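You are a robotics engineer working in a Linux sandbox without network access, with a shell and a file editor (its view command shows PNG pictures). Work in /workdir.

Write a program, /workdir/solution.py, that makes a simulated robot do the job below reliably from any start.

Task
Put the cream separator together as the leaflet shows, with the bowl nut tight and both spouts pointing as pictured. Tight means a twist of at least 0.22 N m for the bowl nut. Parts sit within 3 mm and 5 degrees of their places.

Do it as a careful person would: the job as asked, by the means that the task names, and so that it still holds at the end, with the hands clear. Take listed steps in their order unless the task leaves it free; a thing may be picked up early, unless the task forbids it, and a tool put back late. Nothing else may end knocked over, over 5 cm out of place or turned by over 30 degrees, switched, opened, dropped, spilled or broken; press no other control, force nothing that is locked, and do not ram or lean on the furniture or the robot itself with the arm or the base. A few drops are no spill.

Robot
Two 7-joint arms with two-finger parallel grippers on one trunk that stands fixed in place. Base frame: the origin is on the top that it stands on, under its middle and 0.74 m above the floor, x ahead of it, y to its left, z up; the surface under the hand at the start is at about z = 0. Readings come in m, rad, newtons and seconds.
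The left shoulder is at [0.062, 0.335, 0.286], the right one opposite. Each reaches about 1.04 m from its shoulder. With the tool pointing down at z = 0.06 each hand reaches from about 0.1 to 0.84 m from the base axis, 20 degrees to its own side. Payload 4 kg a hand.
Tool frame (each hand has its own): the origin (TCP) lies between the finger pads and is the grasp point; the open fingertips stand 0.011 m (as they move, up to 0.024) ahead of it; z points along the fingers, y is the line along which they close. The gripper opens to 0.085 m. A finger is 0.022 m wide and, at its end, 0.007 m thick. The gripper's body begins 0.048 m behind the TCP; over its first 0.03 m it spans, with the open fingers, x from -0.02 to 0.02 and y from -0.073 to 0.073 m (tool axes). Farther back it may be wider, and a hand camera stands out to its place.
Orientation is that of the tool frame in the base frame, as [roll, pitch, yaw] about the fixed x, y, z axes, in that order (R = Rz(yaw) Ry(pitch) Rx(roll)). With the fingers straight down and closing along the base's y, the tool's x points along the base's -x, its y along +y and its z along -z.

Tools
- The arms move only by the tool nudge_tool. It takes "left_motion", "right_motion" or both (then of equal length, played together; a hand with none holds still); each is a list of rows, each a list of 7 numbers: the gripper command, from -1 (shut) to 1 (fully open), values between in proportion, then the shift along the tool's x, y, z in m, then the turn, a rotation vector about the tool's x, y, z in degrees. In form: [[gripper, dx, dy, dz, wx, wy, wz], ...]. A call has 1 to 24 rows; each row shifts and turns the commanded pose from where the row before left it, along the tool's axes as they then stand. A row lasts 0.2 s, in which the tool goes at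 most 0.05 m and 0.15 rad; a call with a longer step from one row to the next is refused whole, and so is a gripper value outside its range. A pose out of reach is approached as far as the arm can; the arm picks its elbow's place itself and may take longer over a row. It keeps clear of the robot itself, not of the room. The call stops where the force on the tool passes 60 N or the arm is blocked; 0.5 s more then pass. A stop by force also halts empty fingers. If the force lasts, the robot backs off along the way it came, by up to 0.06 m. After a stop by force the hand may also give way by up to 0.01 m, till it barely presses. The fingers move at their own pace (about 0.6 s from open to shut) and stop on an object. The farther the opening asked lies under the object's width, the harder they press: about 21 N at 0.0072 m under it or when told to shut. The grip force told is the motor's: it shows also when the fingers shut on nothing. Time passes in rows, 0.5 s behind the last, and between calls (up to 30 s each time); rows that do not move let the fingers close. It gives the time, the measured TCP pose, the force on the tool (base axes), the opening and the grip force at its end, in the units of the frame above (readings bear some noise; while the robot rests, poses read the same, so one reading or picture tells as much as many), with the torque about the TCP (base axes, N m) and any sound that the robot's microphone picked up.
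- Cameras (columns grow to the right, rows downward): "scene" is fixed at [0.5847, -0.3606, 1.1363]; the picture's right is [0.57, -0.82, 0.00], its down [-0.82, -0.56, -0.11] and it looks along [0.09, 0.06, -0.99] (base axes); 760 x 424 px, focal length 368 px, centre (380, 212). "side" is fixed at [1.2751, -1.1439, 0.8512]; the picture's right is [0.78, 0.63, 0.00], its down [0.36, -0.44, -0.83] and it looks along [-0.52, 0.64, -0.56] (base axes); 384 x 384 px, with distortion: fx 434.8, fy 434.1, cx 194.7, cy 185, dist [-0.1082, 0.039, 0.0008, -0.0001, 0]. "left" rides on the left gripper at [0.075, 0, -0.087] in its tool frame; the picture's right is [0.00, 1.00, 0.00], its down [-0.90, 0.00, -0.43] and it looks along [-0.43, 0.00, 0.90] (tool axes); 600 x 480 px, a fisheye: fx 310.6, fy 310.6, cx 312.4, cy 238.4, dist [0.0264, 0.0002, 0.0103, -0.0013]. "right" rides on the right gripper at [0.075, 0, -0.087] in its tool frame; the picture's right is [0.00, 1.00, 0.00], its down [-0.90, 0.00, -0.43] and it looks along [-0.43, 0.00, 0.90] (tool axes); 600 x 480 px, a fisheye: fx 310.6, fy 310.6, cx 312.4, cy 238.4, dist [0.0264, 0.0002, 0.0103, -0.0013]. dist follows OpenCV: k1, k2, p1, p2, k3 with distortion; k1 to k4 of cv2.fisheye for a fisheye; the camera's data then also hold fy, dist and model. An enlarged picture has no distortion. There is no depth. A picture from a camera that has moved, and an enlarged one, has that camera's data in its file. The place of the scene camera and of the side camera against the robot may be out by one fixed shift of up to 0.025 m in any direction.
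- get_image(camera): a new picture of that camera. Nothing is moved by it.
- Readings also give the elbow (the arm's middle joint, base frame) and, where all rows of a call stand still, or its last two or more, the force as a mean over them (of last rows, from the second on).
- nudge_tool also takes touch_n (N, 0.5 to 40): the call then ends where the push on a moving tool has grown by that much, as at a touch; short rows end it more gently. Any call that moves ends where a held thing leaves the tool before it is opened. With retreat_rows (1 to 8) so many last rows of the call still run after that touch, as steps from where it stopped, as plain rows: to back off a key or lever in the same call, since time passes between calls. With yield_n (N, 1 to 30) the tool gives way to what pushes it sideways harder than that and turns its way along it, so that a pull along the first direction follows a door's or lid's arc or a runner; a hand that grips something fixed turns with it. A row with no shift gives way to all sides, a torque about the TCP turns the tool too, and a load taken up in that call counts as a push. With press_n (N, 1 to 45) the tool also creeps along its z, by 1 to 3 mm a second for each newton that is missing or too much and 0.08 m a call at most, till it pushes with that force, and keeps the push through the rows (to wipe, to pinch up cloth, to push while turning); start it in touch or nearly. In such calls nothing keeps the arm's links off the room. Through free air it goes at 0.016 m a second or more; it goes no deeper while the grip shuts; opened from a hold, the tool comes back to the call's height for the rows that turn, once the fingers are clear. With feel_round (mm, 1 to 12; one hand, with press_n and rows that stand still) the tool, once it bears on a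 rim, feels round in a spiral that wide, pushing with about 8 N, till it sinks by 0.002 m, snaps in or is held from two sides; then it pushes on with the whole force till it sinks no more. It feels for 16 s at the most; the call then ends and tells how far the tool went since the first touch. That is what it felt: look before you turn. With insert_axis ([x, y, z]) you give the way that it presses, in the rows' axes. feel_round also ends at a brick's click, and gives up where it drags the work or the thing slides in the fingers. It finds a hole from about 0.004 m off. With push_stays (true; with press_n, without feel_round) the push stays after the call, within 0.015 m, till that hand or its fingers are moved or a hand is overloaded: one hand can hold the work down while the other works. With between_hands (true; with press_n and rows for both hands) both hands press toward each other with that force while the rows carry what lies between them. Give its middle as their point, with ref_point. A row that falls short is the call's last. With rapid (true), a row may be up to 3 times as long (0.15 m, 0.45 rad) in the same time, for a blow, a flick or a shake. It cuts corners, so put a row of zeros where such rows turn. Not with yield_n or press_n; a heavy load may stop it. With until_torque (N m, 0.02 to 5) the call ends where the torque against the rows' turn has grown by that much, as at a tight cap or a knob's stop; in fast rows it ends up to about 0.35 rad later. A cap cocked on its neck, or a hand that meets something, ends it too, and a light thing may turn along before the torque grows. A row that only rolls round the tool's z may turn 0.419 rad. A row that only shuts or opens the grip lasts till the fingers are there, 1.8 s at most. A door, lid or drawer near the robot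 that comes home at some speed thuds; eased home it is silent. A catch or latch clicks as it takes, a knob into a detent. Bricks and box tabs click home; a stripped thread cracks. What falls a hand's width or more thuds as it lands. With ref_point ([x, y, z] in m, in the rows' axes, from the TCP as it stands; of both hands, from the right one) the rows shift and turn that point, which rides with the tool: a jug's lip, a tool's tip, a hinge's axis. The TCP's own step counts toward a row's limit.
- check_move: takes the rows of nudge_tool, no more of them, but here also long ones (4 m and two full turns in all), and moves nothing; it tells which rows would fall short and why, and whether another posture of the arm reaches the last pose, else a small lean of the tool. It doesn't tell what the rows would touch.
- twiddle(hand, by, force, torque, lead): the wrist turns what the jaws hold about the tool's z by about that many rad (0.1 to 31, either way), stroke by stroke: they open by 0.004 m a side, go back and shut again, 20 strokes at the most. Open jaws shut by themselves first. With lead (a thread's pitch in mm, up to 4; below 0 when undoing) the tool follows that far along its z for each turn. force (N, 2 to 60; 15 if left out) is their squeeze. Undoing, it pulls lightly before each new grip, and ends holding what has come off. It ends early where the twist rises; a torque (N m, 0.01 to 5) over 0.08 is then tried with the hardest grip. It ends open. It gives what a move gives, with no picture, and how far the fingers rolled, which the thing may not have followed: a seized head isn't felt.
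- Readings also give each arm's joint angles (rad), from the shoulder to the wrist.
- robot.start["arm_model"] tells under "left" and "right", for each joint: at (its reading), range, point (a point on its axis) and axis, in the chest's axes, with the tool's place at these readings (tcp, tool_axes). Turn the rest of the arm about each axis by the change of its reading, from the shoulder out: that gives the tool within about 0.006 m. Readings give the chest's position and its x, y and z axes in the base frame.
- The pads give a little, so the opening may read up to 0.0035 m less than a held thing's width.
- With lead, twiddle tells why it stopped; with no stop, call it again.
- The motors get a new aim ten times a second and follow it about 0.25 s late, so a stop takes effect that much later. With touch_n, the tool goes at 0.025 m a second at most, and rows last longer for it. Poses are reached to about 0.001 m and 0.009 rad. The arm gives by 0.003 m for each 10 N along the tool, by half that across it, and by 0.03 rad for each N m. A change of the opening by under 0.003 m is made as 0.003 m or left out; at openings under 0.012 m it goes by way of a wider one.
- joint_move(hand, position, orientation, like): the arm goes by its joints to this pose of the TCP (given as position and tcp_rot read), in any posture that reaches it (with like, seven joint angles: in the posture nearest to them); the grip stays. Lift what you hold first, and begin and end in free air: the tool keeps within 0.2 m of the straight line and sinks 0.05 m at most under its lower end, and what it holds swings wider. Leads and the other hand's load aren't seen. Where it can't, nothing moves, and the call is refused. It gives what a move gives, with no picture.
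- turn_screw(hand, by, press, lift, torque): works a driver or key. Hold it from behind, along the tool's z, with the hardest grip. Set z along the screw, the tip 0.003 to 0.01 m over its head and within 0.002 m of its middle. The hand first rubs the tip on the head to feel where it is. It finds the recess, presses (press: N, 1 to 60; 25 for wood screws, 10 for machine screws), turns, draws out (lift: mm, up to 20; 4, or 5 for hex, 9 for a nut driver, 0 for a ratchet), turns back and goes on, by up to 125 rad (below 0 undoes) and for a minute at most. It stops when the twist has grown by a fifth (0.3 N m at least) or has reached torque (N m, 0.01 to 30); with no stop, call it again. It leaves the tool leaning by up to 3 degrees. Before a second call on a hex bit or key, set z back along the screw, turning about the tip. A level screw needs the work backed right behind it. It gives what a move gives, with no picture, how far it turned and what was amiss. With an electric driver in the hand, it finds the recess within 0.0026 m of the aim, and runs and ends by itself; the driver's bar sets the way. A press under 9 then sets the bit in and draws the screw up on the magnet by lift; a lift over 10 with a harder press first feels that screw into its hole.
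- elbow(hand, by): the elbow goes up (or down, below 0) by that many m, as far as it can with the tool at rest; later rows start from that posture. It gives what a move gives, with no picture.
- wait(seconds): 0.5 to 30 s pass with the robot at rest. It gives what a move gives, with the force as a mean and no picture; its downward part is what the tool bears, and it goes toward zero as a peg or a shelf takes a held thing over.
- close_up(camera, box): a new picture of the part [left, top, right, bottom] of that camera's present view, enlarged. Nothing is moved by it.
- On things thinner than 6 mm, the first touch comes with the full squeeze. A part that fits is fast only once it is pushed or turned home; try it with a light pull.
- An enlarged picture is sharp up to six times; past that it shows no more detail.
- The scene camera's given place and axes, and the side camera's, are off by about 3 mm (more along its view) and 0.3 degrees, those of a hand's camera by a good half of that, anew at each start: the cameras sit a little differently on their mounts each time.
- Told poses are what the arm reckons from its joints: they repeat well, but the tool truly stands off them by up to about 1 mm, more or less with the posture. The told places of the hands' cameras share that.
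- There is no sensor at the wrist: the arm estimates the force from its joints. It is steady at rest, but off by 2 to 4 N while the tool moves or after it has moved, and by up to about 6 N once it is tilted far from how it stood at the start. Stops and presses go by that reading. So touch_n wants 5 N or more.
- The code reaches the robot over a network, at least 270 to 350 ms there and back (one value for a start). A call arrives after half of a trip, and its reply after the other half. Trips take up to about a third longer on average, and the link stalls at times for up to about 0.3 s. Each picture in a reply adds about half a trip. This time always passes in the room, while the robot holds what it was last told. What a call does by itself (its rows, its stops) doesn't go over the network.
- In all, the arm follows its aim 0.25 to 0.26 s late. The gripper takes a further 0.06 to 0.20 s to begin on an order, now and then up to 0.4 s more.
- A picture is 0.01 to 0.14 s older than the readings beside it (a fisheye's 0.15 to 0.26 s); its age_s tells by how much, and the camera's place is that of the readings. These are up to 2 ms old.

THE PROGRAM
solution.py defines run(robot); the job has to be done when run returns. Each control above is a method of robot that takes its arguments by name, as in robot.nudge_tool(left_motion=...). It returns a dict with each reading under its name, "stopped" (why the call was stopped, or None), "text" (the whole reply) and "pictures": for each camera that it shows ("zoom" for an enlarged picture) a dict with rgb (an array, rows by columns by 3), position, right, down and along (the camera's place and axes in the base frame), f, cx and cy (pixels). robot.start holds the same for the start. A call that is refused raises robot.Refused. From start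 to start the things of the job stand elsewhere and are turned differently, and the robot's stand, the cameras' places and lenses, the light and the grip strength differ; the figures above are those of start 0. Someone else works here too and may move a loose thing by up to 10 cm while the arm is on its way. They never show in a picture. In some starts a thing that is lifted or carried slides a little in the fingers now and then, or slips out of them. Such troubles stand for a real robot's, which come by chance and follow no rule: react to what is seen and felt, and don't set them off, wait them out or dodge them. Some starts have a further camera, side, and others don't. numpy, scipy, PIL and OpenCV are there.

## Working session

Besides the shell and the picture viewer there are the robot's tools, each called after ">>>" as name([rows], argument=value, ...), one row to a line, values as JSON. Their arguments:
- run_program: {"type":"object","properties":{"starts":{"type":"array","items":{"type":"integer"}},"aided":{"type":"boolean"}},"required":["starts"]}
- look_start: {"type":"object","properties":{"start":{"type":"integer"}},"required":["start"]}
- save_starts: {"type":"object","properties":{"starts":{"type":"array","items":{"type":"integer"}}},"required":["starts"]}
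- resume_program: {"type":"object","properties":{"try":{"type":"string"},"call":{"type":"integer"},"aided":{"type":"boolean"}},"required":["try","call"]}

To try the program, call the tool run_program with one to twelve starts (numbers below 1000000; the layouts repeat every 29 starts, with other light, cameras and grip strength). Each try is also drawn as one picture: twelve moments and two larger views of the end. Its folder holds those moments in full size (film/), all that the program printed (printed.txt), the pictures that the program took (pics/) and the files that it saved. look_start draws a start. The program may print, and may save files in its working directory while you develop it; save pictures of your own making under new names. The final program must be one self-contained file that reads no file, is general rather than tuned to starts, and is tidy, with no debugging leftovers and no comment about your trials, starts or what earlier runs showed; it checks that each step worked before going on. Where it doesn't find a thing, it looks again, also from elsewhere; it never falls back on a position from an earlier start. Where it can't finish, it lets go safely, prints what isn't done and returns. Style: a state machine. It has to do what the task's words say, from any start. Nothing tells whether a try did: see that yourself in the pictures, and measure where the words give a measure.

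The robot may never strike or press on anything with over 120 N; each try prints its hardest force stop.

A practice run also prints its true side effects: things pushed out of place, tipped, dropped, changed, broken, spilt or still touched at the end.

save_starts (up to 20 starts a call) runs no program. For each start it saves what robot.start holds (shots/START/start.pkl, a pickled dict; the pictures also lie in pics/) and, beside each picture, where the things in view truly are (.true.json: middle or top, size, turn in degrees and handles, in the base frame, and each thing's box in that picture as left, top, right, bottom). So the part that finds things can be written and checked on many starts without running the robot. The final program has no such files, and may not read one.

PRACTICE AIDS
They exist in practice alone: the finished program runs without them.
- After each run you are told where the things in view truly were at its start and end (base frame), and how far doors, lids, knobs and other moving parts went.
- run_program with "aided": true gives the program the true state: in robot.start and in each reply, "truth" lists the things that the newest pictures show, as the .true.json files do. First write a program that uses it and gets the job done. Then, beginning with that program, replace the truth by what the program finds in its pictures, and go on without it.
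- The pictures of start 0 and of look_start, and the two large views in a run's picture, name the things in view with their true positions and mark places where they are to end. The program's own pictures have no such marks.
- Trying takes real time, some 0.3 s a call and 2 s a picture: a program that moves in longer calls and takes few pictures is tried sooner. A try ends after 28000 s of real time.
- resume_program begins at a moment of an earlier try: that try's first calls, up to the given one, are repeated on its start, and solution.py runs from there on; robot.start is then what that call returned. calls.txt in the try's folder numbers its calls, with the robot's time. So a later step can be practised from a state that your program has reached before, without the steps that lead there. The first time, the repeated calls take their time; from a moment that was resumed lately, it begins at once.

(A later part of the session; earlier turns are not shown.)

View /workdir/v/a.png

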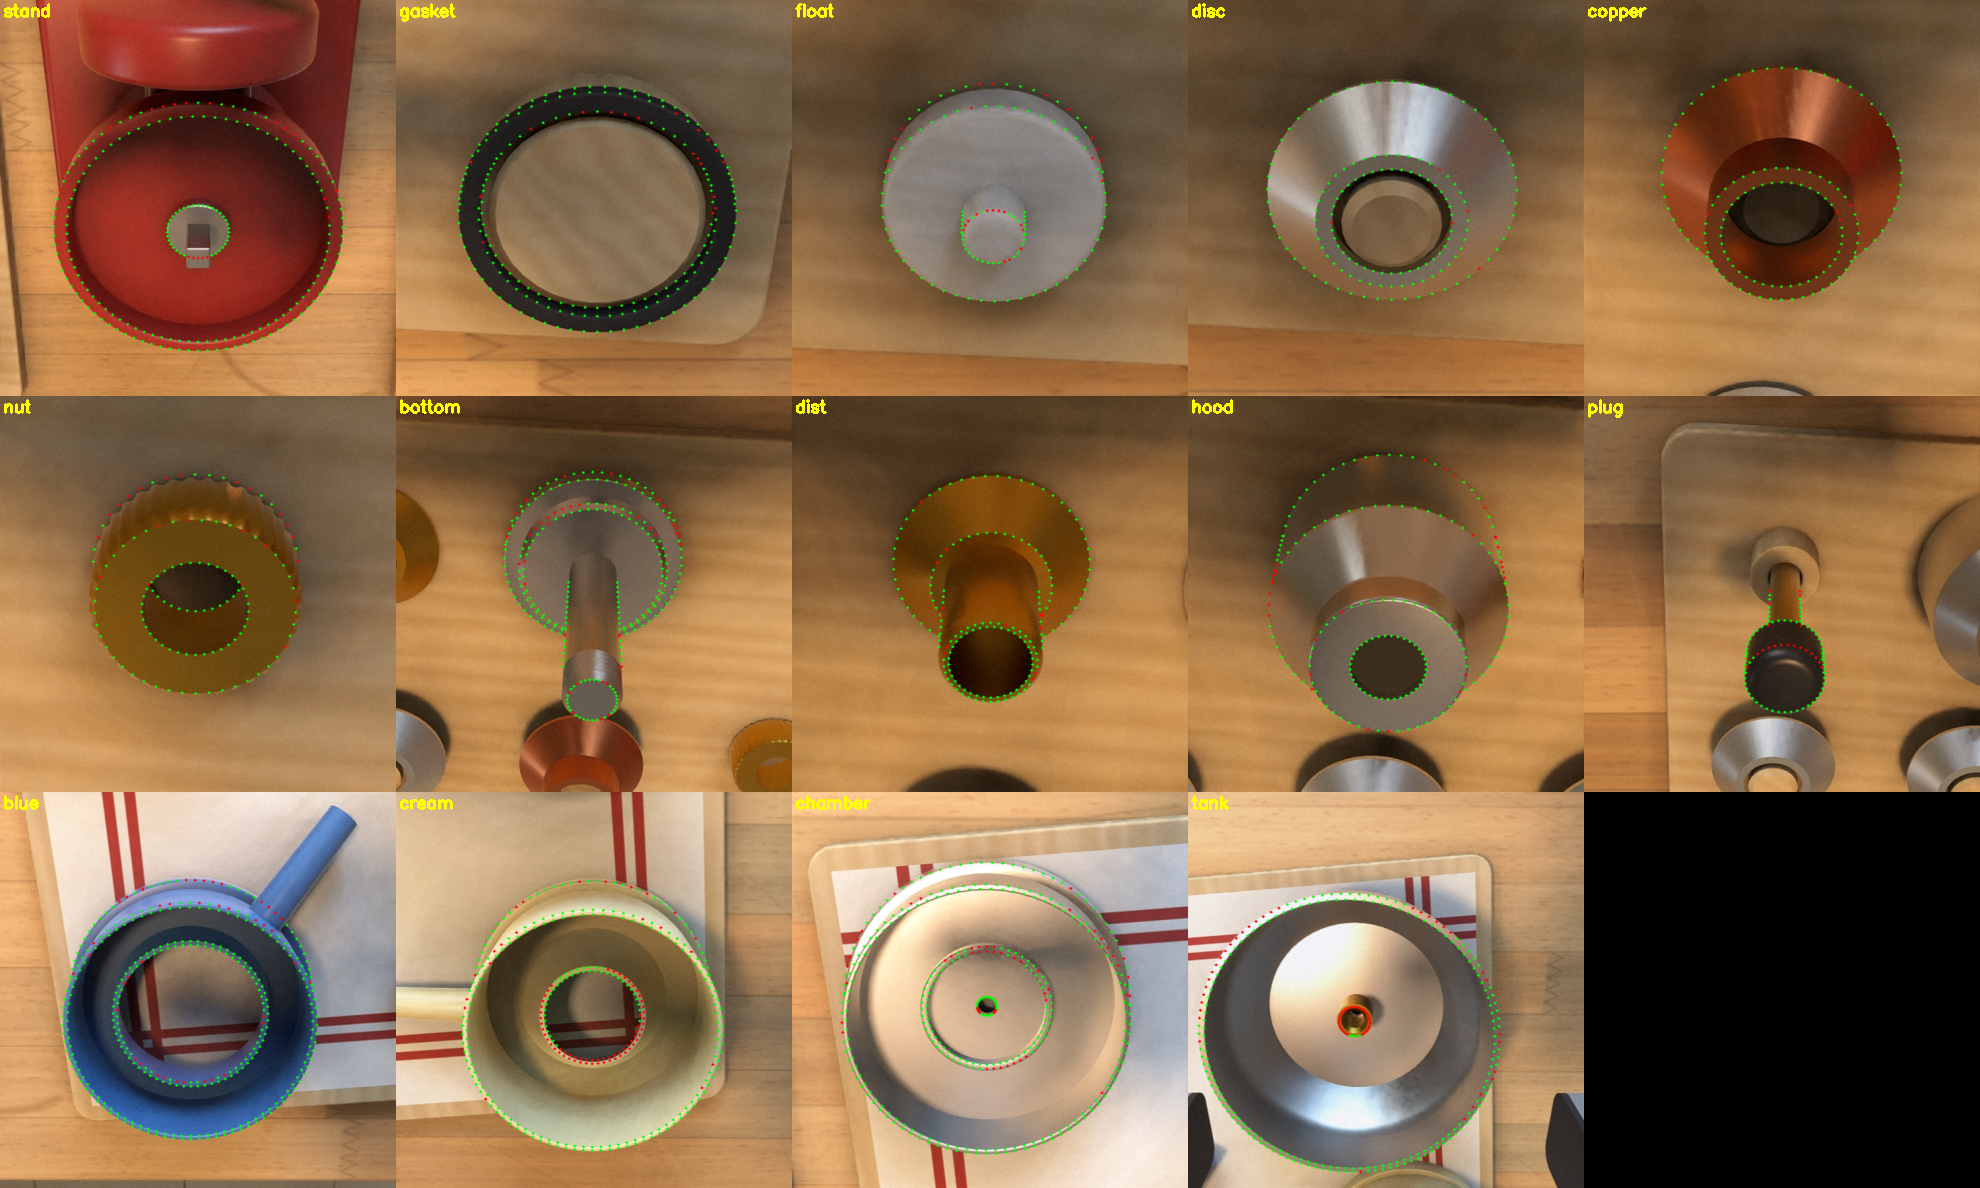

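```bash
cd /workdir && ls -la . src runs && cat src/a_vision.py
```

```text
.:
total 149992
drwxr-xr-x  8 agent agent     4096 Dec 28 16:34 .
drwxr-xr-x 22 root  root      4096 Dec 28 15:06 ..
-rw-r--r--  1 agent agent      813 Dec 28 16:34 dev.py
-rw-r--r--  1 agent agent     1925 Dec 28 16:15 geo1.py
-rw-r--r--  1 agent agent 76749659 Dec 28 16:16 geo2.pkl
-rw-r--r--  1 agent agent     4040 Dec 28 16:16 geo2.py
-rw-r--r--  1 agent agent 76749659 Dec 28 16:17 geo3.pkl
-rw-r--r--  1 agent agent     1362 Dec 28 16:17 geo3.py
-rw-r--r--  1 agent agent      883 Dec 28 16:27 geo4.py
-rw-r--r--  1 agent agent     4140 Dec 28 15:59 lib0.py
-rw-r--r--  1 agent agent      842 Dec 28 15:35 mont.py
drwxr-xr-x  2 agent agent     4096 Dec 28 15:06 pics
drwxr-xr-x 13 agent agent     4096 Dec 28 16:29 runs
drwxr-xr-x 31 agent agent     4096 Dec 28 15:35 shots
-rw-r--r--  1 agent agent      271 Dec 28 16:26 show.py
-rw-r--r--  1 agent agent     4780 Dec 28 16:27 solution.py
drwxr-xr-x  2 agent agent     4096 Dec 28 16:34 src
drwxr-xr-x  3 agent agent     4096 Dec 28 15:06 start0
-rw-r--r--  1 agent agent      895 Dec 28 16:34 t1.py
drwxr-xr-x  2 agent agent     4096 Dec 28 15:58 v
-rw-r--r--  1 agent agent     1287 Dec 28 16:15 vis0.py
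-rw-r--r--  1 agent agent      875 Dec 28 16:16 xy1.pkl

runs:
total 52
drwxr-xr-x 13 agent agent 4096 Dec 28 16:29 .
drwxr-xr-x  8 agent agent 4096 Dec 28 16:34 ..
drwxr-xr-x  4 agent agent 4096 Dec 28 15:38 003_start1
drwxr-xr-x  4 agent agent 4096 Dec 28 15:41 004_start1
drwxr-xr-x  4 agent agent 4096 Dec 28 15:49 005_start1
drwxr-xr-x  4 agent agent 4096 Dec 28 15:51 006_start1
drwxr-xr-x  4 agent agent 4096 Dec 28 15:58 007_start1
drwxr-xr-x  4 agent agent 4096 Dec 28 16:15 008_start1
drwxr-xr-x  4 agent agent 4096 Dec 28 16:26 009_start1
drwxr-xr-x  4 agent agent 4096 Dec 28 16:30 010_start13
drwxr-xr-x  4 agent agent 4096 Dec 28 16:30 010_start2
drwxr-xr-x  4 agent agent 4096 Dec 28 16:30 010_start22
drwxr-xr-x  4 agent agent 4096 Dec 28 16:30 010_start5

src:
total 32
drwxr-xr-x 2 agent agent  4096 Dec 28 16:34 .
drwxr-xr-x 8 agent agent  4096 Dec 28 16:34 ..
-rw-r--r-- 1 agent agent 19417 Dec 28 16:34 a_vision.py
-rw-r--r-- 1 agent agent  3467 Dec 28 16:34 b_parts.py
"""Assembles the cream separator in the leaflet's order.

Every part is a body of revolution. It is found and measured by fitting its
circular edges to pictures of the hand cameras: where it lies, how it sits in
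the fingers, and how it sits on the stand afterwards. Lengths are in metres,
except in the drawings of the parts, which are in millimetres.
"""
from dataclasses import dataclass, field, replace

import cv2
import numpy as np
from scipy import fft, ndimage
from scipy.spatial.transform import Rotation

MM = 1e-3
UP = np.array([0.0, 0.0, 1.0])


# ---------------------------------------------------------------- geometry

def unit(v):
    return v / np.linalg.norm(v, axis=-1, keepdims=True)


def wrap(angle, period=360.0):
    return (angle + period / 2) % period - period / 2


def heading(degrees):
    return np.array([np.cos(np.radians(degrees)), np.sin(np.radians(degrees)), 0.0])


def bearing(v):
    return float(np.degrees(np.arctan2(v[1], v[0])))


def turn(axis, degrees):
    return Rotation.from_rotvec(np.radians(degrees) * np.asarray(axis, float)).as_matrix()


def swing(a, b):
    """The smallest rotation that takes direction a to direction b."""
    axis = np.cross(a, b)
    size = np.linalg.norm(axis)
    if size < 1e-9:
        return np.eye(3) if a @ b > 0 else turn([1, 0, 0], 180)
    return Rotation.from_rotvec(axis / size * np.arctan2(size, a @ b)).as_matrix()


def at_height(p, z):
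    return np.array([p[0], p[1], z])


def apart(a, b):
    """Distance of two points as seen from above."""
    return float(np.hypot(a[0] - b[0], a[1] - b[1]))


@dataclass
class Pose:
    """Where a round part is: the middle of its foot, and its axis."""
    foot: np.ndarray
    axis: np.ndarray = field(default_factory=UP.copy)
    support: float = 0.0

    @property
    def tilt(self):
        return float(np.degrees(np.arccos(np.clip(self.axis[2], -1, 1))))

    def along(self, height):
        return self.foot + self.axis * height


class Shape:
    """Drawing of a round part: its cross-section, its circular edges (radius,
    height), its straight walls (radius, from, to) and patches of its colour."""
    CELL = 0.25 * MM

    def __init__(self, section, rings, walls=(), colour=None, patches=()):
        self.section = np.array(section, float) * MM
        self.rings = np.array(rings, float).reshape(-1, 2) * MM
        self.walls = np.array(walls, float).reshape(-1, 3) * MM
        self.patches = np.array(patches, float).reshape(-1, 2) * MM
        self.colour = colour
        self.radius, self.height = self.section.max(0)
        margin = 4
        mirrored = np.round(self.section / self.CELL).astype(np.int32) + margin
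        mirrored[self.section[:, 0] == 0, 0] = 0
        solid = np.zeros(mirrored.max(0)[::-1] + margin, np.uint8)
        cv2.fillPoly(solid, [mirrored], 1)
        self.solid = cv2.erode(solid, np.ones((5, 5), np.uint8))[margin:, margin:] > 0

    def hides(self, points, eye):
        """Which points the part's own body hides from the eye, all in the part's frame."""
        reach = np.arange(1.2 * MM, np.hypot(2 * self.radius, self.height), 0.6 * MM)
        q = points[:, None] + unit(eye - points)[:, None] * reach[None, :, None]
        rows, cols = self.solid.shape
        row = np.round(q[..., 2] / self.CELL).astype(int)
        col = np.minimum(np.round(np.hypot(q[..., 0], q[..., 1]) / self.CELL).astype(int), cols - 1)
        inside = (row >= 0) & (row < rows)
        return (self.solid[np.clip(row, 0, rows - 1), col] & inside).any(1)

    def outline(self, eye):
        """Points on the edges that the eye sees, with their directions, in the part's frame."""
        points, tangents = [], []
        for radius, z in self.rings:
            t = np.linspace(0, 2 * np.pi, int(28 + 1100 * radius), endpoint=False)
            points.append(np.stack([radius * np.cos(t), radius * np.sin(t), np.full_like(t, z)], 1))
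            tangents.append(np.stack([-np.sin(t), np.cos(t), np.zeros_like(t)], 1))
        off = np.hypot(eye[0], eye[1])
        for radius, low, high in self.walls:
            if off > 1.3 * radius:
                z = np.linspace(low, high, int(4 + (high - low) / (4 * MM)))
                for side in (-1, 1):
                    t = np.arctan2(eye[1], eye[0]) + side * np.arccos(radius / off)
                    points.append(np.stack([np.full_like(z, radius * np.cos(t)),
                                            np.full_like(z, radius * np.sin(t)), z], 1))
                    tangents.append(np.tile(UP, (len(z), 1)))
        points, tangents = np.concatenate(points), np.concatenate(tangents)
        seen = ~self.hides(points, eye)
        return points[seen], tangents[seen]


def in_boxes(points, eye, boxes):
    """Which points have one of the boxes (low corner, high corner) between them and the eye."""
    hit = np.zeros(len(points), bool)
    ray = points - eye
    ray = np.where(np.abs(ray) < 1e-9, 1e-9, ray)
    for low, high in boxes:
        a, b = (low - eye) / ray, (high - eye) / ray
        enter, leave = np.minimum(a, b).max(1), np.maximum(a, b).min(1)
        hit |= (enter < leave) & (enter < 1) & (leave > 0)
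    return hit


# ------------------------------------------------------------------ vision

def sample(image, uv):
    grid = uv.reshape(-1, uv.shape[-2], 2).astype(np.float32)
    values = cv2.remap(image, grid, None, cv2.INTER_LINEAR, borderMode=cv2.BORDER_CONSTANT)
    return values.reshape(*uv.shape[:-1], -1)


def gradients(rgb, blur):
    soft = cv2.GaussianBlur(np.sqrt(rgb.astype(np.float32) + 8), (0, 0), blur)
    return cv2.Sobel(soft, -1, 1, 0) / 8, cv2.Sobel(soft, -1, 0, 1) / 8


def grain(gx, gy, contrast):
    """Direction of the edge at each pixel as a doubled angle, at most 1 in size."""
    xx, yy, xy = (gx * gx).sum(-1), (gy * gy).sum(-1), (gx * gy).sum(-1)
    return ((xx - yy + 2j * xy) / (xx + yy + contrast ** 2)).astype(np.complex64)


class Camera:
    """Projection of a picture, with the camera's place corrected by its measured mount."""

    def __init__(self, picture, mount):
        told = Rotation.from_matrix(np.array([picture[k] for k in ("right", "down", "along")]).T)
        self.eye = np.asarray(picture["position"]) + told.apply(mount[:3])
        self.axes = (told * Rotation.from_rotvec(mount[3:])).as_matrix()
        self.focus = np.array([picture["f"], picture.get("fy", picture["f"])])
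        self.centre = np.array([picture["cx"], picture["cy"]])
        self.fisheye = picture["dist"] if picture.get("model") == "fisheye" else None
        self.size = np.array(picture["rgb"].shape[1::-1])

    def pixels(self, points):
        q = (points - self.eye) @ self.axes
        if self.fisheye is None:
            return self.centre + self.focus * q[..., :2] / np.maximum(q[..., 2:], 1e-3)
        off = np.linalg.norm(q[..., :2], axis=-1, keepdims=True) + 1e-12
        angle = np.arctan2(off, q[..., 2:])
        bent = angle * (1 + sum(k * angle ** (2 * i + 2) for i, k in enumerate(self.fisheye)))
        return self.centre + self.focus * q[..., :2] / off * bent

    def shows(self, points, margin=4):
        uv = self.pixels(points)
        return ((uv > margin) & (uv < self.size - 1 - margin)).all(-1)


class View(Camera):
    """An enlarged picture in which parts are searched and measured."""

    def __init__(self, picture, mount, blocked=None):
        super().__init__(picture, mount)
        self.rgb = picture["rgb"]
        self.blocked = blocked or (lambda points, eye: np.zeros(len(points), bool))
        self.gx, self.gy = gradients(self.rgb, 1.0)
        half = cv2.resize(self.rgb, None, fx=0.5, fy=0.5, interpolation=cv2.INTER_AREA)
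        self.coarse = ndimage.gaussian_filter(grain(*gradients(half, 0.7), 0.22), 0.8)
        self._plan = None

    def scale(self, point):
        """Pixels to the metre at a point."""
        return self.focus[0] / max((point - self.eye) @ self.axes[:, 2], 0.02)

    def edges_of(self, shape, pose, behind=()):
        """The part's edge points and directions that should show in the picture."""
        frame = swing(UP, pose.axis)
        points, tangents = shape.outline((self.eye - pose.foot) @ frame)
        points, tangents = pose.foot + points @ frame.T, tangents @ frame.T
        seen = self.clear(points, behind)
        return points[seen], tangents[seen]

    def clear(self, points, behind=()):
        seen = self.shows(points) & ~self.blocked(points, self.eye)
        for shape, pose in behind:
            frame = swing(UP, pose.axis)
            local, eye = (points - pose.foot) @ frame, (self.eye - pose.foot) @ frame
            sight = unit(eye - local)
            skip = np.maximum(-local[:, 2:], 0) / np.maximum(sight[:, 2:], 0.2)
            seen &= ~shape.hides(local + sight * skip, eye)
        return seen

    def normals(self, points, tangents):
        uv = self.pixels(points)
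        along = unit(self.pixels(points + 0.1 * MM * tangents) - uv + 1e-12)
        return uv, along[:, ::-1] * [1, -1]

    def nearest_edges(self, uv, normal, window):
        """Signed distance from each pixel along its normal to the likeliest edge; nan if none."""
        steps = np.arange(-window - 1, window + 1.01, 0.5)
        line = uv[:, None] + steps[None, :, None] * normal[:, None]
        gx, gy = sample(self.gx, line), sample(self.gy, line)
        nx, ny = normal[:, None, :1], normal[:, None, 1:]
        across = np.linalg.norm(gx * nx + gy * ny, axis=-1)
        clean = (across - 2 * np.linalg.norm(gy * nx - gx * ny, axis=-1))[:, 1:-1]
        peak = (across[:, 1:-1] >= across[:, :-2]) & (across[:, 1:-1] > across[:, 2:]) & (clean > 0.07)
        merit = np.where(peak, np.tanh(clean / 0.3) * np.exp(-1.2 * (steps[1:-1] / window) ** 2), 0)
        row, best = np.arange(len(uv)), merit.argmax(1) + 1
        a, b, c = across[row, best - 1], across[row, best], across[row, best + 1]
        offset = steps[best] + 0.25 * (a - c) / np.minimum(a - 2 * b + c, -1e-9)
        return np.where(merit.max(1) > 0, offset, np.nan)

    def support(self, points, tangents):
        """Share of the points that lie on an edge of the picture."""
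        if len(points) < 12:
            return 0.0
        slack = float(np.clip(0.2 * MM * self.scale(points.mean(0)), 0.9, 2.0))
        return float(np.mean(np.abs(self.nearest_edges(*self.normals(points, tangents), 2.5)) < slack))

    def slide(self, shape, pose, reach, behind):
        """Shifts a pose across the line of sight to where its edges match best."""
        points, tangents = self.edges_of(shape, pose, behind)
        if len(points) < 20:
            return -1.0, pose
        uv, normal = self.normals(points, tangents)
        scale = self.scale(points.mean(0))
        span = int(reach * scale / 2) + 1
        padded = np.pad(self.coarse, span + 1)
        total = np.zeros((2 * span + 1,) * 2, np.complex64)
        wanted = ((normal[:, 0] - 1j * normal[:, 1]) ** 2).astype(np.complex64)
        for (u, v), direction in zip(np.round((uv - 0.5) / 2).astype(int) + 1, wanted):
            total += padded[v:v + 2 * span + 1, u:u + 2 * span + 1] * direction
        v, u = np.unravel_index(total.real.argmax(), total.shape)
        shift = self.axes[:, :2] @ (np.array([u, v]) - span) * 2 / scale
        return total.real[v, u] / (len(uv) + 20), replace(pose, foot=pose.foot + shift)

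    def refine(self, shape, pose, prior, slack, lean, behind):
        """Gauss-Newton fit of a pose to the nearest edges. The prior holds the
        height to within slack (m) and the axis to within lean (degrees)."""
        foot, axis = pose.foot.copy(), pose.axis.copy()
        for window in (7, 5, 4, 3, 2.5, 2.5):
            points, tangents = self.edges_of(shape, Pose(foot, axis), behind)
            if len(points) < 20:
                return Pose(foot, axis)
            uv, normal = self.normals(points, tangents)
            offset = self.nearest_edges(uv, normal, window)
            found = np.isfinite(offset)
            if found.sum() < 12:
                return Pose(foot, axis)
            points, uv, normal, offset = points[found], uv[found], normal[found], offset[found]
            pivots = swing(UP, axis)[:, :2].T
            motions = [*np.eye(3)] + [np.cross(pivot, points - foot) for pivot in pivots]
            slope = np.stack([((self.pixels(points + 1e-5 * m) - uv) * normal).sum(1) / 1e-5 for m in motions], 1)
            stiff = np.array([1 / 0.02, 1 / 0.02, 1 / slack] + [1 / np.radians(lean)] * 2) ** 2
            pull = np.array([0, 0, prior.foot[2] - foot[2], *(pivots @ np.cross(axis, prior.axis))])
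            step = np.zeros(5)
            for _ in range(4):
                weight = 0.3 / (1 + ((offset - slope @ step) / (0.25 * window)) ** 2)
                step = np.linalg.solve(slope.T @ (slope * weight[:, None]) + np.diag(stiff),
                                       slope.T @ (weight * offset) + stiff * pull)
            foot = foot + step[:3]
            axis = Rotation.from_rotvec(step[3:] @ pivots).apply(axis)
        pose = Pose(foot, axis)
        return replace(pose, support=self.support(*self.edges_of(shape, pose, behind)))

    def fit(self, shape, guesses, reach=5 * MM, depth=5 * MM, slack=5 * MM, lean=1.0, behind=()):
        """The best pose within reach (across the sight) and depth (along it) of any guess."""
        tried = []
        for guess in guesses:
            middle = guess.along(shape.rings[:, 1].mean())
            distance = np.linalg.norm(middle - self.eye)
            pitch = 3.0 * distance / (shape.rings[:, 0].max() * self.scale(middle))
            for k in range(-int(depth / pitch + 0.5), int(depth / pitch + 0.5) + 1):
                moved = replace(guess, foot=guess.foot + k * pitch * unit(middle - self.eye))
                tried.append((*self.slide(shape, moved, reach, behind), guess))
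        tried.sort(key=lambda t: -t[0])
        poses = [self.refine(shape, pose, guess, slack, lean, behind) for _, pose, guess in tried[:3]]
        return max(poses, key=lambda pose: pose.support)

    def best_turn(self, lines, pose, angles, behind=()):
        """Of the angles about the pose's axis, the one at which the lines (pairs of
        points in the part's frame, or a function of the eye that gives them) show
        best as edges, and the share of them that does."""
        merits = []
        for angle in angles:
            points, tangents = self.lines_at(lines, pose, angle, behind)
            if len(points) < 12:
                merits.append(0.0)
                continue
            offset = self.nearest_edges(*self.normals(points, tangents), 4.0)
            merits.append(np.nansum(np.exp(-(offset / 2.5) ** 2)) / (len(points) + 10))
        return float(angles[int(np.argmax(merits))]), float(max(merits))

    def lines_at(self, lines, pose, angle, behind=()):
        frame = swing(UP, pose.axis) @ turn(UP, angle)
        if callable(lines):
            lines = lines((self.eye - pose.foot) @ frame)
        lines = pose.foot + lines @ frame.T
        share = np.linspace(0, 1, 14)[None, :, None]
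        points = (lines[:, :1] * (1 - share) + lines[:, 1:] * share).reshape(-1, 3)
        tangents = np.repeat(unit(lines[:, 1] - lines[:, 0]), share.size, 0)
        seen = self.clear(points, behind)
        return points[seen], tangents[seen]

    def tint(self, shape, pose):
        """Median colour of the part's patches: red to green, blue to green, and brightness (logs)."""
        t = np.linspace(0, 2 * np.pi, 36, endpoint=False)
        local = np.concatenate([np.stack([r * np.cos(t), r * np.sin(t), np.full_like(t, z)], 1)
                                for r, z in shape.patches])
        frame = swing(UP, pose.axis)
        points = pose.foot + local @ frame.T
        points = points[~shape.hides(local, (self.eye - pose.foot) @ frame) & self.clear(points)]
        if len(points) < 5:
            return None
        return log_colour(sample(self.rgb, self.pixels(points)))

    def circles(self, radius):
        """How well a level circle of this radius (on the table's plane) shows around each place."""
        if self._plan is None:
            corners = np.array([[0, 0], [1, 0], [0, 1], [1, 1]]) * self.size
            rays = np.c_[(corners - self.centre) / self.focus, np.ones(4)] @ self.axes.T
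            ground = (self.eye + rays * self.eye[2] / np.maximum(-rays[:, 2:], 0.5))[:, :2]
            origin = ground.min(0)
            nx, ny = np.ceil((ground.max(0) - origin) / MM).astype(int)
            grid = np.dstack([*np.meshgrid(np.arange(nx), np.arange(ny)), np.zeros((ny, nx))]) * MM
            grid[..., :2] += origin
            soft = cv2.GaussianBlur(self.rgb, (0, 0), max(0.4 * MM * self.scale(grid[ny // 2, nx // 2]), 0.3))
            edges = grain(*gradients(sample(soft, self.pixels(grid)), 0.6), 0.3) * self.shows(grid, 6)
            size = [fft.next_fast_len(n + 110) for n in (ny, nx)]
            self._plan = origin, grid, fft.fft2(edges, size), {}
        origin, grid, spectrum, known = self._plan
        key = round(radius / (0.5 * MM))
        if key not in known:
            dy, dx = (fft.fftfreq(n, 1 / n).astype(np.float32) for n in spectrum.shape)
            spoke = dx[None] + 1j * dy[:, None]
            band = np.exp(-((np.abs(spoke) - key / 2) / 0.9) ** 2)
            kernel = band * np.conj(spoke) ** 2 / (np.abs(spoke) ** 2 + 1e-6) / band.sum()
            known[key] = fft.ifft2(spectrum * fft.fft2(kernel)).real[:grid.shape[0], :grid.shape[1]].copy()
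        return known[key]

    def search(self, shape, levels, count, upright=True):
        """Poses that fit the part anywhere in the picture, standing at one of the levels."""
        self.circles(shape.radius)
        origin, grid = self._plan[:2]
        axis = UP if upright else -UP
        peaks = []
        for level in levels:
            foot_z = level if upright else level + shape.height
            total, weights = 0.0, 0.0
            for radius, z in shape.rings:
                t = np.linspace(0, 2 * np.pi, 12, endpoint=False)
                ring = np.stack([radius * np.cos(t), radius * np.sin(t), np.full_like(t, z)], 1)
                weight = np.sqrt(radius) * np.mean(~shape.hides(ring, np.array([0.06, 0, 0.3 * axis[2]])))
                grown = self.eye[2] / (self.eye[2] - foot_z - z * axis[2])
                seen_at = (self.eye[:2] + (grid[..., :2] - self.eye[:2]) * grown - origin) / MM
                total = total + weight * sample(self.circles(radius * grown), seen_at)[..., 0]
                weights += weight
            total /= weights
            for v, u in np.argwhere((total == ndimage.maximum_filter(total, 15)) & (total > 0.1)):
                peaks.append((total[v, u], Pose(at_height(grid[v, u], foot_z), axis)))
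        poses, taken = [], []
        for _, guess in sorted(peaks, key=lambda peak: -peak[0]):
            if len(taken) < count and sum(apart(guess.foot, other) < 10 * MM for other in taken) < 1:
                taken.append(guess.foot)
                same = [p for _, p in peaks if apart(p.foot, guess.foot) < 10 * MM]
                poses.append(self.fit(shape, same, reach=2 * MM, depth=0, slack=1.5 * MM))
        return sorted(poses, key=lambda pose: -pose.support)


def log_colour(rgb):
    r, g, b = np.log(rgb.reshape(-1, 3).astype(float) + 6).T
    return np.array([np.median(r - g), np.median(b - g), np.median(g)])
```

```bash
cd /workdir && cat src/b_parts.py dev.py t1.py lib0.py mont.py show.py
```

```text
# ------------------------------------------------------------------- parts

def vessel(height, inside):
    """Cross-section of a part with a skirt, that stacks on the rim of the one below."""
    return [(55, 0), (58, 0), (58, 12), (53.8, 12), (53.8, height), (51.8, height), *inside, (55, 10)]


STAND = Shape([(0, 60), (54, 60), (54, 81.5), (48.8, 81.5), (48.8, 70), (12, 70), (12, 75.5), (0, 75.5)],
              rings=[(53.6, 81.5), (48.8, 81.5), (11.8, 75.5)], colour="red", patches=[(30, 70), (51, 81.5)])
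BOTTOM = Shape([(0, 0), (31, 0), (31, 7), (25, 7), (25, 14), (23.5, 15), (8, 15), (8, 85), (6.4, 87), (0, 87)],
               rings=[(30.6, 7), (23.4, 15.2), (25, 14), (6.4, 86.8), (31, 1)], walls=[(8, 22, 72)],
               colour="steel", patches=[(17, 15)])
GASKET = Shape([(25.7, 0), (30.5, 0), (30.5, 4), (25.7, 4)],
               rings=[(30.4, 3.5), (26, 3.4), (25.6, 0.6), (30.4, 0.6)], colour="black", patches=[(28.2, 4)])
DISTRIBUTOR = Shape([(8.6, 0), (23.5, 0), (23.5, 2), (14, 12.4), (10.8, 12.4), (10.8, 42.5), (9.6, 44.5), (8.6, 44.5)],
                    rings=[(23.4, 2.2), (14, 12.4), (8.6, 44.4), (9.6, 44.5)], walls=[(10.8, 16, 40)],
                    colour="brass", patches=[(19, 7)])
DISC = Shape([(22, 0), (24.5, 0), (24.5, 1.7), (14.4, 12), (11.4, 12), (11.4, 10.5)],
             rings=[(24.4, 1.7), (14.4, 12), (11.4, 12)], colour="steel", patches=[(19.5, 6.8)])
COPPER = Shape([(22, 0), (24.5, 0), (24.5, 2), (14.5, 12.5), (14.5, 24.7), (11.4, 24.7), (11.4, 10.5)],
               rings=[(24.4, 2), (14.4, 24.7), (11.4, 24.7)], colour="copper", patches=[(19.5, 7.3)])
HOOD = Shape([(26, 0), (30, 0), (30, 34), (18.6, 47.6), (18.6, 57.4), (8.6, 57.4), (8.6, 54), (15, 54), (15, 46),
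              (26, 33)],
             rings=[(8.6, 57.4), (17.8, 57.4), (29.8, 33.8), (29.8, 0.8)], walls=[(29.9, 4, 30)],
             colour="steel", patches=[(13, 57.4), (24, 41.2)])
NUT = Shape([(8.4, 0), (17, 0), (17, 13), (15.8, 14.2), (8.4, 14.2)],
            rings=[(8.4, 14.2), (15.8, 14.2), (8.4, 0.4), (16.9, 0.4)], colour="brass", patches=[(12, 14.2)])
SKIM = Shape(vessel(46, [(51.8, 13), (38, 13), (34.6, 31), (32.8, 31), (35, 10)]),
             rings=[(51.8, 46), (53.6, 46), (34.6, 31), (32.8, 30.6), (57.6, 11.8)],
             colour="blue", patches=[(44, 13), (51.8, 38)])
CREAM = Shape(vessel(60, [(51.8, 13), (38, 13), (23.4, 34), (21.6, 34), (35, 10)]),
              rings=[(51.8, 60), (53.6, 60), (23.4, 34), (21.6, 34), (57.6, 11.8)],
              colour="cream", patches=[(44, 13), (51.8, 50)])
CHAMBER = Shape(vessel(36, [(51.8, 11.5), (26, 11.5), (26, 15.3), (24, 15.3), (24, 11.5), (4, 11.5), (4, 10)]),
                rings=[(52, 35.6), (53.6, 35.8), (4, 11.3), (24, 15.3), (26, 15.3), (57.8, 12)],
                colour="steel", patches=[(38, 11.5)])
FLOAT = Shape([(0, 0), (22, 0), (22, 11), (6, 11), (6, 23), (0, 23)],
              rings=[(21.8, 11), (5.8, 22), (22, 1)], walls=[(6, 13, 21)], colour="white", patches=[(15, 11)])
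TANK = Shape([(55, 0), (58, 0), (58, 10), (55, 20), (77, 42), (78, 69.5), (75, 69.5), (74, 43), (52, 21), (9.5, 21),
              (9.5, 31), (5.5, 31), (5.5, 10), (55, 10)],
             rings=[(74.8, 69.5), (77.5, 69.2), (9.2, 30.6)], colour="steel", patches=[(35, 21)])
PLUG = Shape([(0, 0), (5, 0), (5, 63), (11, 63), (11, 77), (8, 80), (0, 80)],
             rings=[(10.8, 76.5), (11, 63)], walls=[(11, 64, 75), (5, 22, 55)], colour="black", patches=[(5, 80)])
import numpy as np, cv2, pickle, glob
np.set_printoptions(precision=2, suppress=True, linewidth=200)
def load():
    import types,sys
    m=types.ModuleType('sol'); sys.modules['sol']=m
    exec(compile(''.join(open(f).read() for f in sorted(glob.glob('/workdir/src/[a-y]_*.py'))),'sol','exec'),m.__dict__)
    return m
def overlay(S,view,items,k=1):
    im=cv2.resize(view.rgb[...,::-1],None,fx=k,fy=k,interpolation=cv2.INTER_CUBIC).copy()
    for it in items:
        pts,tg=view.edges_of(*it) if isinstance(it[0],S.Shape) else it
        if len(pts)<3: continue
        uv,n=view.normals(pts,tg); off=view.nearest_edges(uv,n,2.5)
        for (u,v),o in zip(uv,off):
            cv2.circle(im,(int(((u+.5)*k-.5)*8),int(((v+.5)*k-.5)*8)),12,(0,255,0) if abs(o)<1.5 else (0,0,255),-1,cv2.LINE_AA,3)
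    return im
from dev import *; from mont import mont; import time
S=load()
R,xy=pickle.load(open('geo3.pkl','rb')); xy['tank']=np.array([.4467,.1573])
N=dict(stand=(S.STAND,0),gasket=(S.GASKET,22),float=(S.FLOAT,10),disc=(S.DISC,23),copper=(S.COPPER,23),nut=(S.NUT,10),bottom=(S.BOTTOM,10),dist=(S.DISTRIBUTOR,10),hood=(S.HOOD,10),plug=(S.PLUG,10),blue=(S.SKIM,10),cream=(S.CREAM,10),chamber=(S.CHAMBER,10),tank=(S.TANK,10))
ims=[];lab=[]
for n,(sh,z) in N.items():
    for k,r in enumerate([r for r in R if r['label']==n][:5]):
        v=S.View(r['adj'],np.zeros(6)); t=time.time()
        g=np.array([*xy[n],z*1e-3]); p=v.fit(sh,[S.Pose(g+[.002,-.002,.001])],lean=3)
        print(n,k,(p.foot-g)*1e3,'tilt %.1f sup %.2f'%(p.tilt,p.support),'%.2fs'%(time.time()-t),v.tint(sh,p))
        if k==(1 if r['side']=='right' else 0): ims.append(overlay(S,v,[(sh,p)])); lab.append(n)
mont(ims,5,'v/a.png',.66,lab)
import numpy as np, cv2, pickle
from scipy.spatial.transform import Rotation as Rot

DOWN = np.diag([-1.0, 1.0, -1.0])
def Rz(d): return Rot.from_euler('z', d, degrees=True).as_matrix()
def Ry(d): return Rot.from_euler('y', d, degrees=True).as_matrix()
def Rx(d): return Rot.from_euler('x', d, degrees=True).as_matrix()
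def gcmd(w): return float(np.clip(w / 0.085 * 2 - 1, -1, 1))

class Arm:
    def __init__(s, robot, side, rep):
        s.robot, s.side, s.g = robot, side, 1.0
        s.take(rep)
    def take(s, r):
        s.r = r
        s.p = np.array(r[s.side + '_position'], float)
        s.R = Rot.from_euler('xyz', r[s.side + '_tcp_rot']).as_matrix()
        s.f = np.array(r[s.side + '_ft_force'], float)
        s.w = r[s.side + '_width']
        return r
    def rows(s, wps, step=0.045, astep=0.14):
        p, R, out = s.p.copy(), s.R.copy(), []
        for q, Q in wps:
            q = np.array(q, float); Q = R if Q is None else Q
            rv = Rot.from_matrix(R.T @ Q).as_rotvec()
            n = max(1, int(np.ceil(np.linalg.norm(q - p) / step)), int(np.ceil(np.linalg.norm(rv) / astep)))
            d = (q - p) / n
            for i in range(n):
                out.append([s.g, *map(float, R.T @ d), *map(float, np.degrees(rv / n))])
                R = R @ Rot.from_rotvec(rv / n).as_matrix()
            p = q
        return out
    def play(s, rows, **kw):
        for i in range(0, len(rows), 24):
            r = s.take(s.robot.nudge_tool(**{s.side + '_motion': rows[i:i + 24]}, **kw))
            if r['stopped']:
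                print('STOP', r['stopped']); break
        return r
    def go(s, q, Q=None, step=0.045, **kw):
        return s.play(s.rows([(q, Q)], step), **kw)
    def grip(s, w, **kw):
        s.g = gcmd(w)
        return s.play([[s.g, 0, 0, 0, 0, 0, 0]], **kw)
def brief(r, side='right'):
    return {k.replace(side + '_', ''): v for k, v in r.items() if k.startswith(side) or k in ('time', 'stopped')}

def project(pic, P):
    d = np.atleast_2d(np.asarray(P, float)) - pic['position']
    x, y, z = d @ pic['right'], d @ pic['down'], d @ pic['along']
    if pic.get('model') == 'fisheye':
        r = np.hypot(x, y) + 1e-12; t = np.arctan2(r, z); k = pic['dist']
        td = t * (1 + k[0] * t**2 + k[1] * t**4 + k[2] * t**6 + k[3] * t**8)
        u, v = x / r * td, y / r * td
    else:
        u, v = x / z, y / z
        if pic.get('model') == 'radial':
            k = pic['dist']; r2 = u * u + v * v; m = 1 + k[0] * r2 + k[1] * r2**2 + k[4] * r2**3
            u, v = u * m + 2 * k[2] * u * v + k[3] * (r2 + 2 * u * u), v * m + k[2] * (r2 + 2 * v * v) + 2 * k[3] * u * v
    return np.stack([pic['cx'] + pic['f'] * u, pic['cy'] + pic.get('fy', pic['f']) * v], -1)

def handcam(a):
    s = a.robot.start['pictures'].get(a.side) if 'pictures' in a.robot.start else None
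    c = dict(f=310.6, cx=312.4, cy=238.4, dist=[0.0264, 0.0002, 0.0103, -0.0013], model='fisheye')
    if s: c = {k: s[k] for k in ('f', 'cx', 'cy', 'dist', 'model', 'fy')}
    c.update(position=a.p + a.R @ [0.075, 0, -0.087], right=a.R @ [0, 1, 0], down=a.R @ [-0.902, 0, -0.431], along=a.R @ [-0.431, 0, 0.902])
    return c
def zoom(a, P, rad):
    c = handcam(a)
    pts = np.array(P) + rad * np.array([[1, 0, 0], [-1, 0, 0], [0, 1, 0], [0, -1, 0], [0, 0, 1], [0, 0, -1]])
    uv = project(c, pts); lo, hi = uv.min(0), uv.max(0)
    box = [int(max(0, lo[0])), int(max(0, lo[1])), int(min(600, hi[0])), int(min(480, hi[1]))]
    r = a.robot.close_up(camera=a.side, box=box)
    return r
def campose(target, dist, yaw, elev):
    """tool pose such that the camera looks at target from dist; yaw: heading of view; elev: degrees below horizontal"""
    R = Rz(yaw) @ Ry(-(64.5 - elev)) @ DOWN
    along = R @ [-0.431, 0, 0.902]
    return np.array(target) - along * dist - R @ [0.075, 0, -0.087], R

REC = []
def rec(a, label, r, key='zoom'):
    REC.append(dict(label=label, side=a.side, pic=r['pictures'][key], p=a.p.copy(), R=a.R.copy(), w=a.w, q=a.r[a.side + '_joint angles']))
def dump():
    pickle.dump(REC, open('rec.pkl', 'wb'))
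def settle(a, p, R):
    a.go(p, R)
    a.take(a.robot.wait(seconds=0.5))
import sys,cv2,numpy as np
def mont(ims,cols,out,scale=1.0,labels=None):
    ims=[cv2.imread(i) if isinstance(i,str) else i for i in ims]
    ims=[cv2.resize(i,None,fx=scale,fy=scale,interpolation=cv2.INTER_AREA if scale<1 else cv2.INTER_CUBIC) for i in ims]
    h=max(i.shape[0] for i in ims);w=max(i.shape[1] for i in ims)
    rows=(len(ims)+cols-1)//cols
    M=np.zeros((rows*h,cols*w,3),np.uint8)
    for k,i in enumerate(ims):
        if i.ndim==2: i=cv2.cvtColor(i,cv2.COLOR_GRAY2BGR)
        i=i.copy()
        if labels: cv2.putText(i,str(labels[k]),(3,16),0,0.55,(0,255,255),2)
        M[k//cols*h:k//cols*h+i.shape[0],k%cols*w:k%cols*w+i.shape[1]]=i
    cv2.imwrite(out,M)
if __name__=='__main__':
    import os
    mont(sys.argv[4:],int(sys.argv[2]),sys.argv[1],float(sys.argv[3]),[os.path.basename(a)[:-4] for a in sys.argv[4:]])
import sys,pickle
from mont import mont
R=pickle.load(open(sys.argv[1]+'/rec.pkl','rb'))
sel=R[eval('slice(%s)'%sys.argv[4])] if len(sys.argv)>4 else R
mont([r['pic']['rgb'][...,::-1] for r in sel],int(sys.argv[2]),'v/a.png',float(sys.argv[3]),[r['label'] for r in sel])
```

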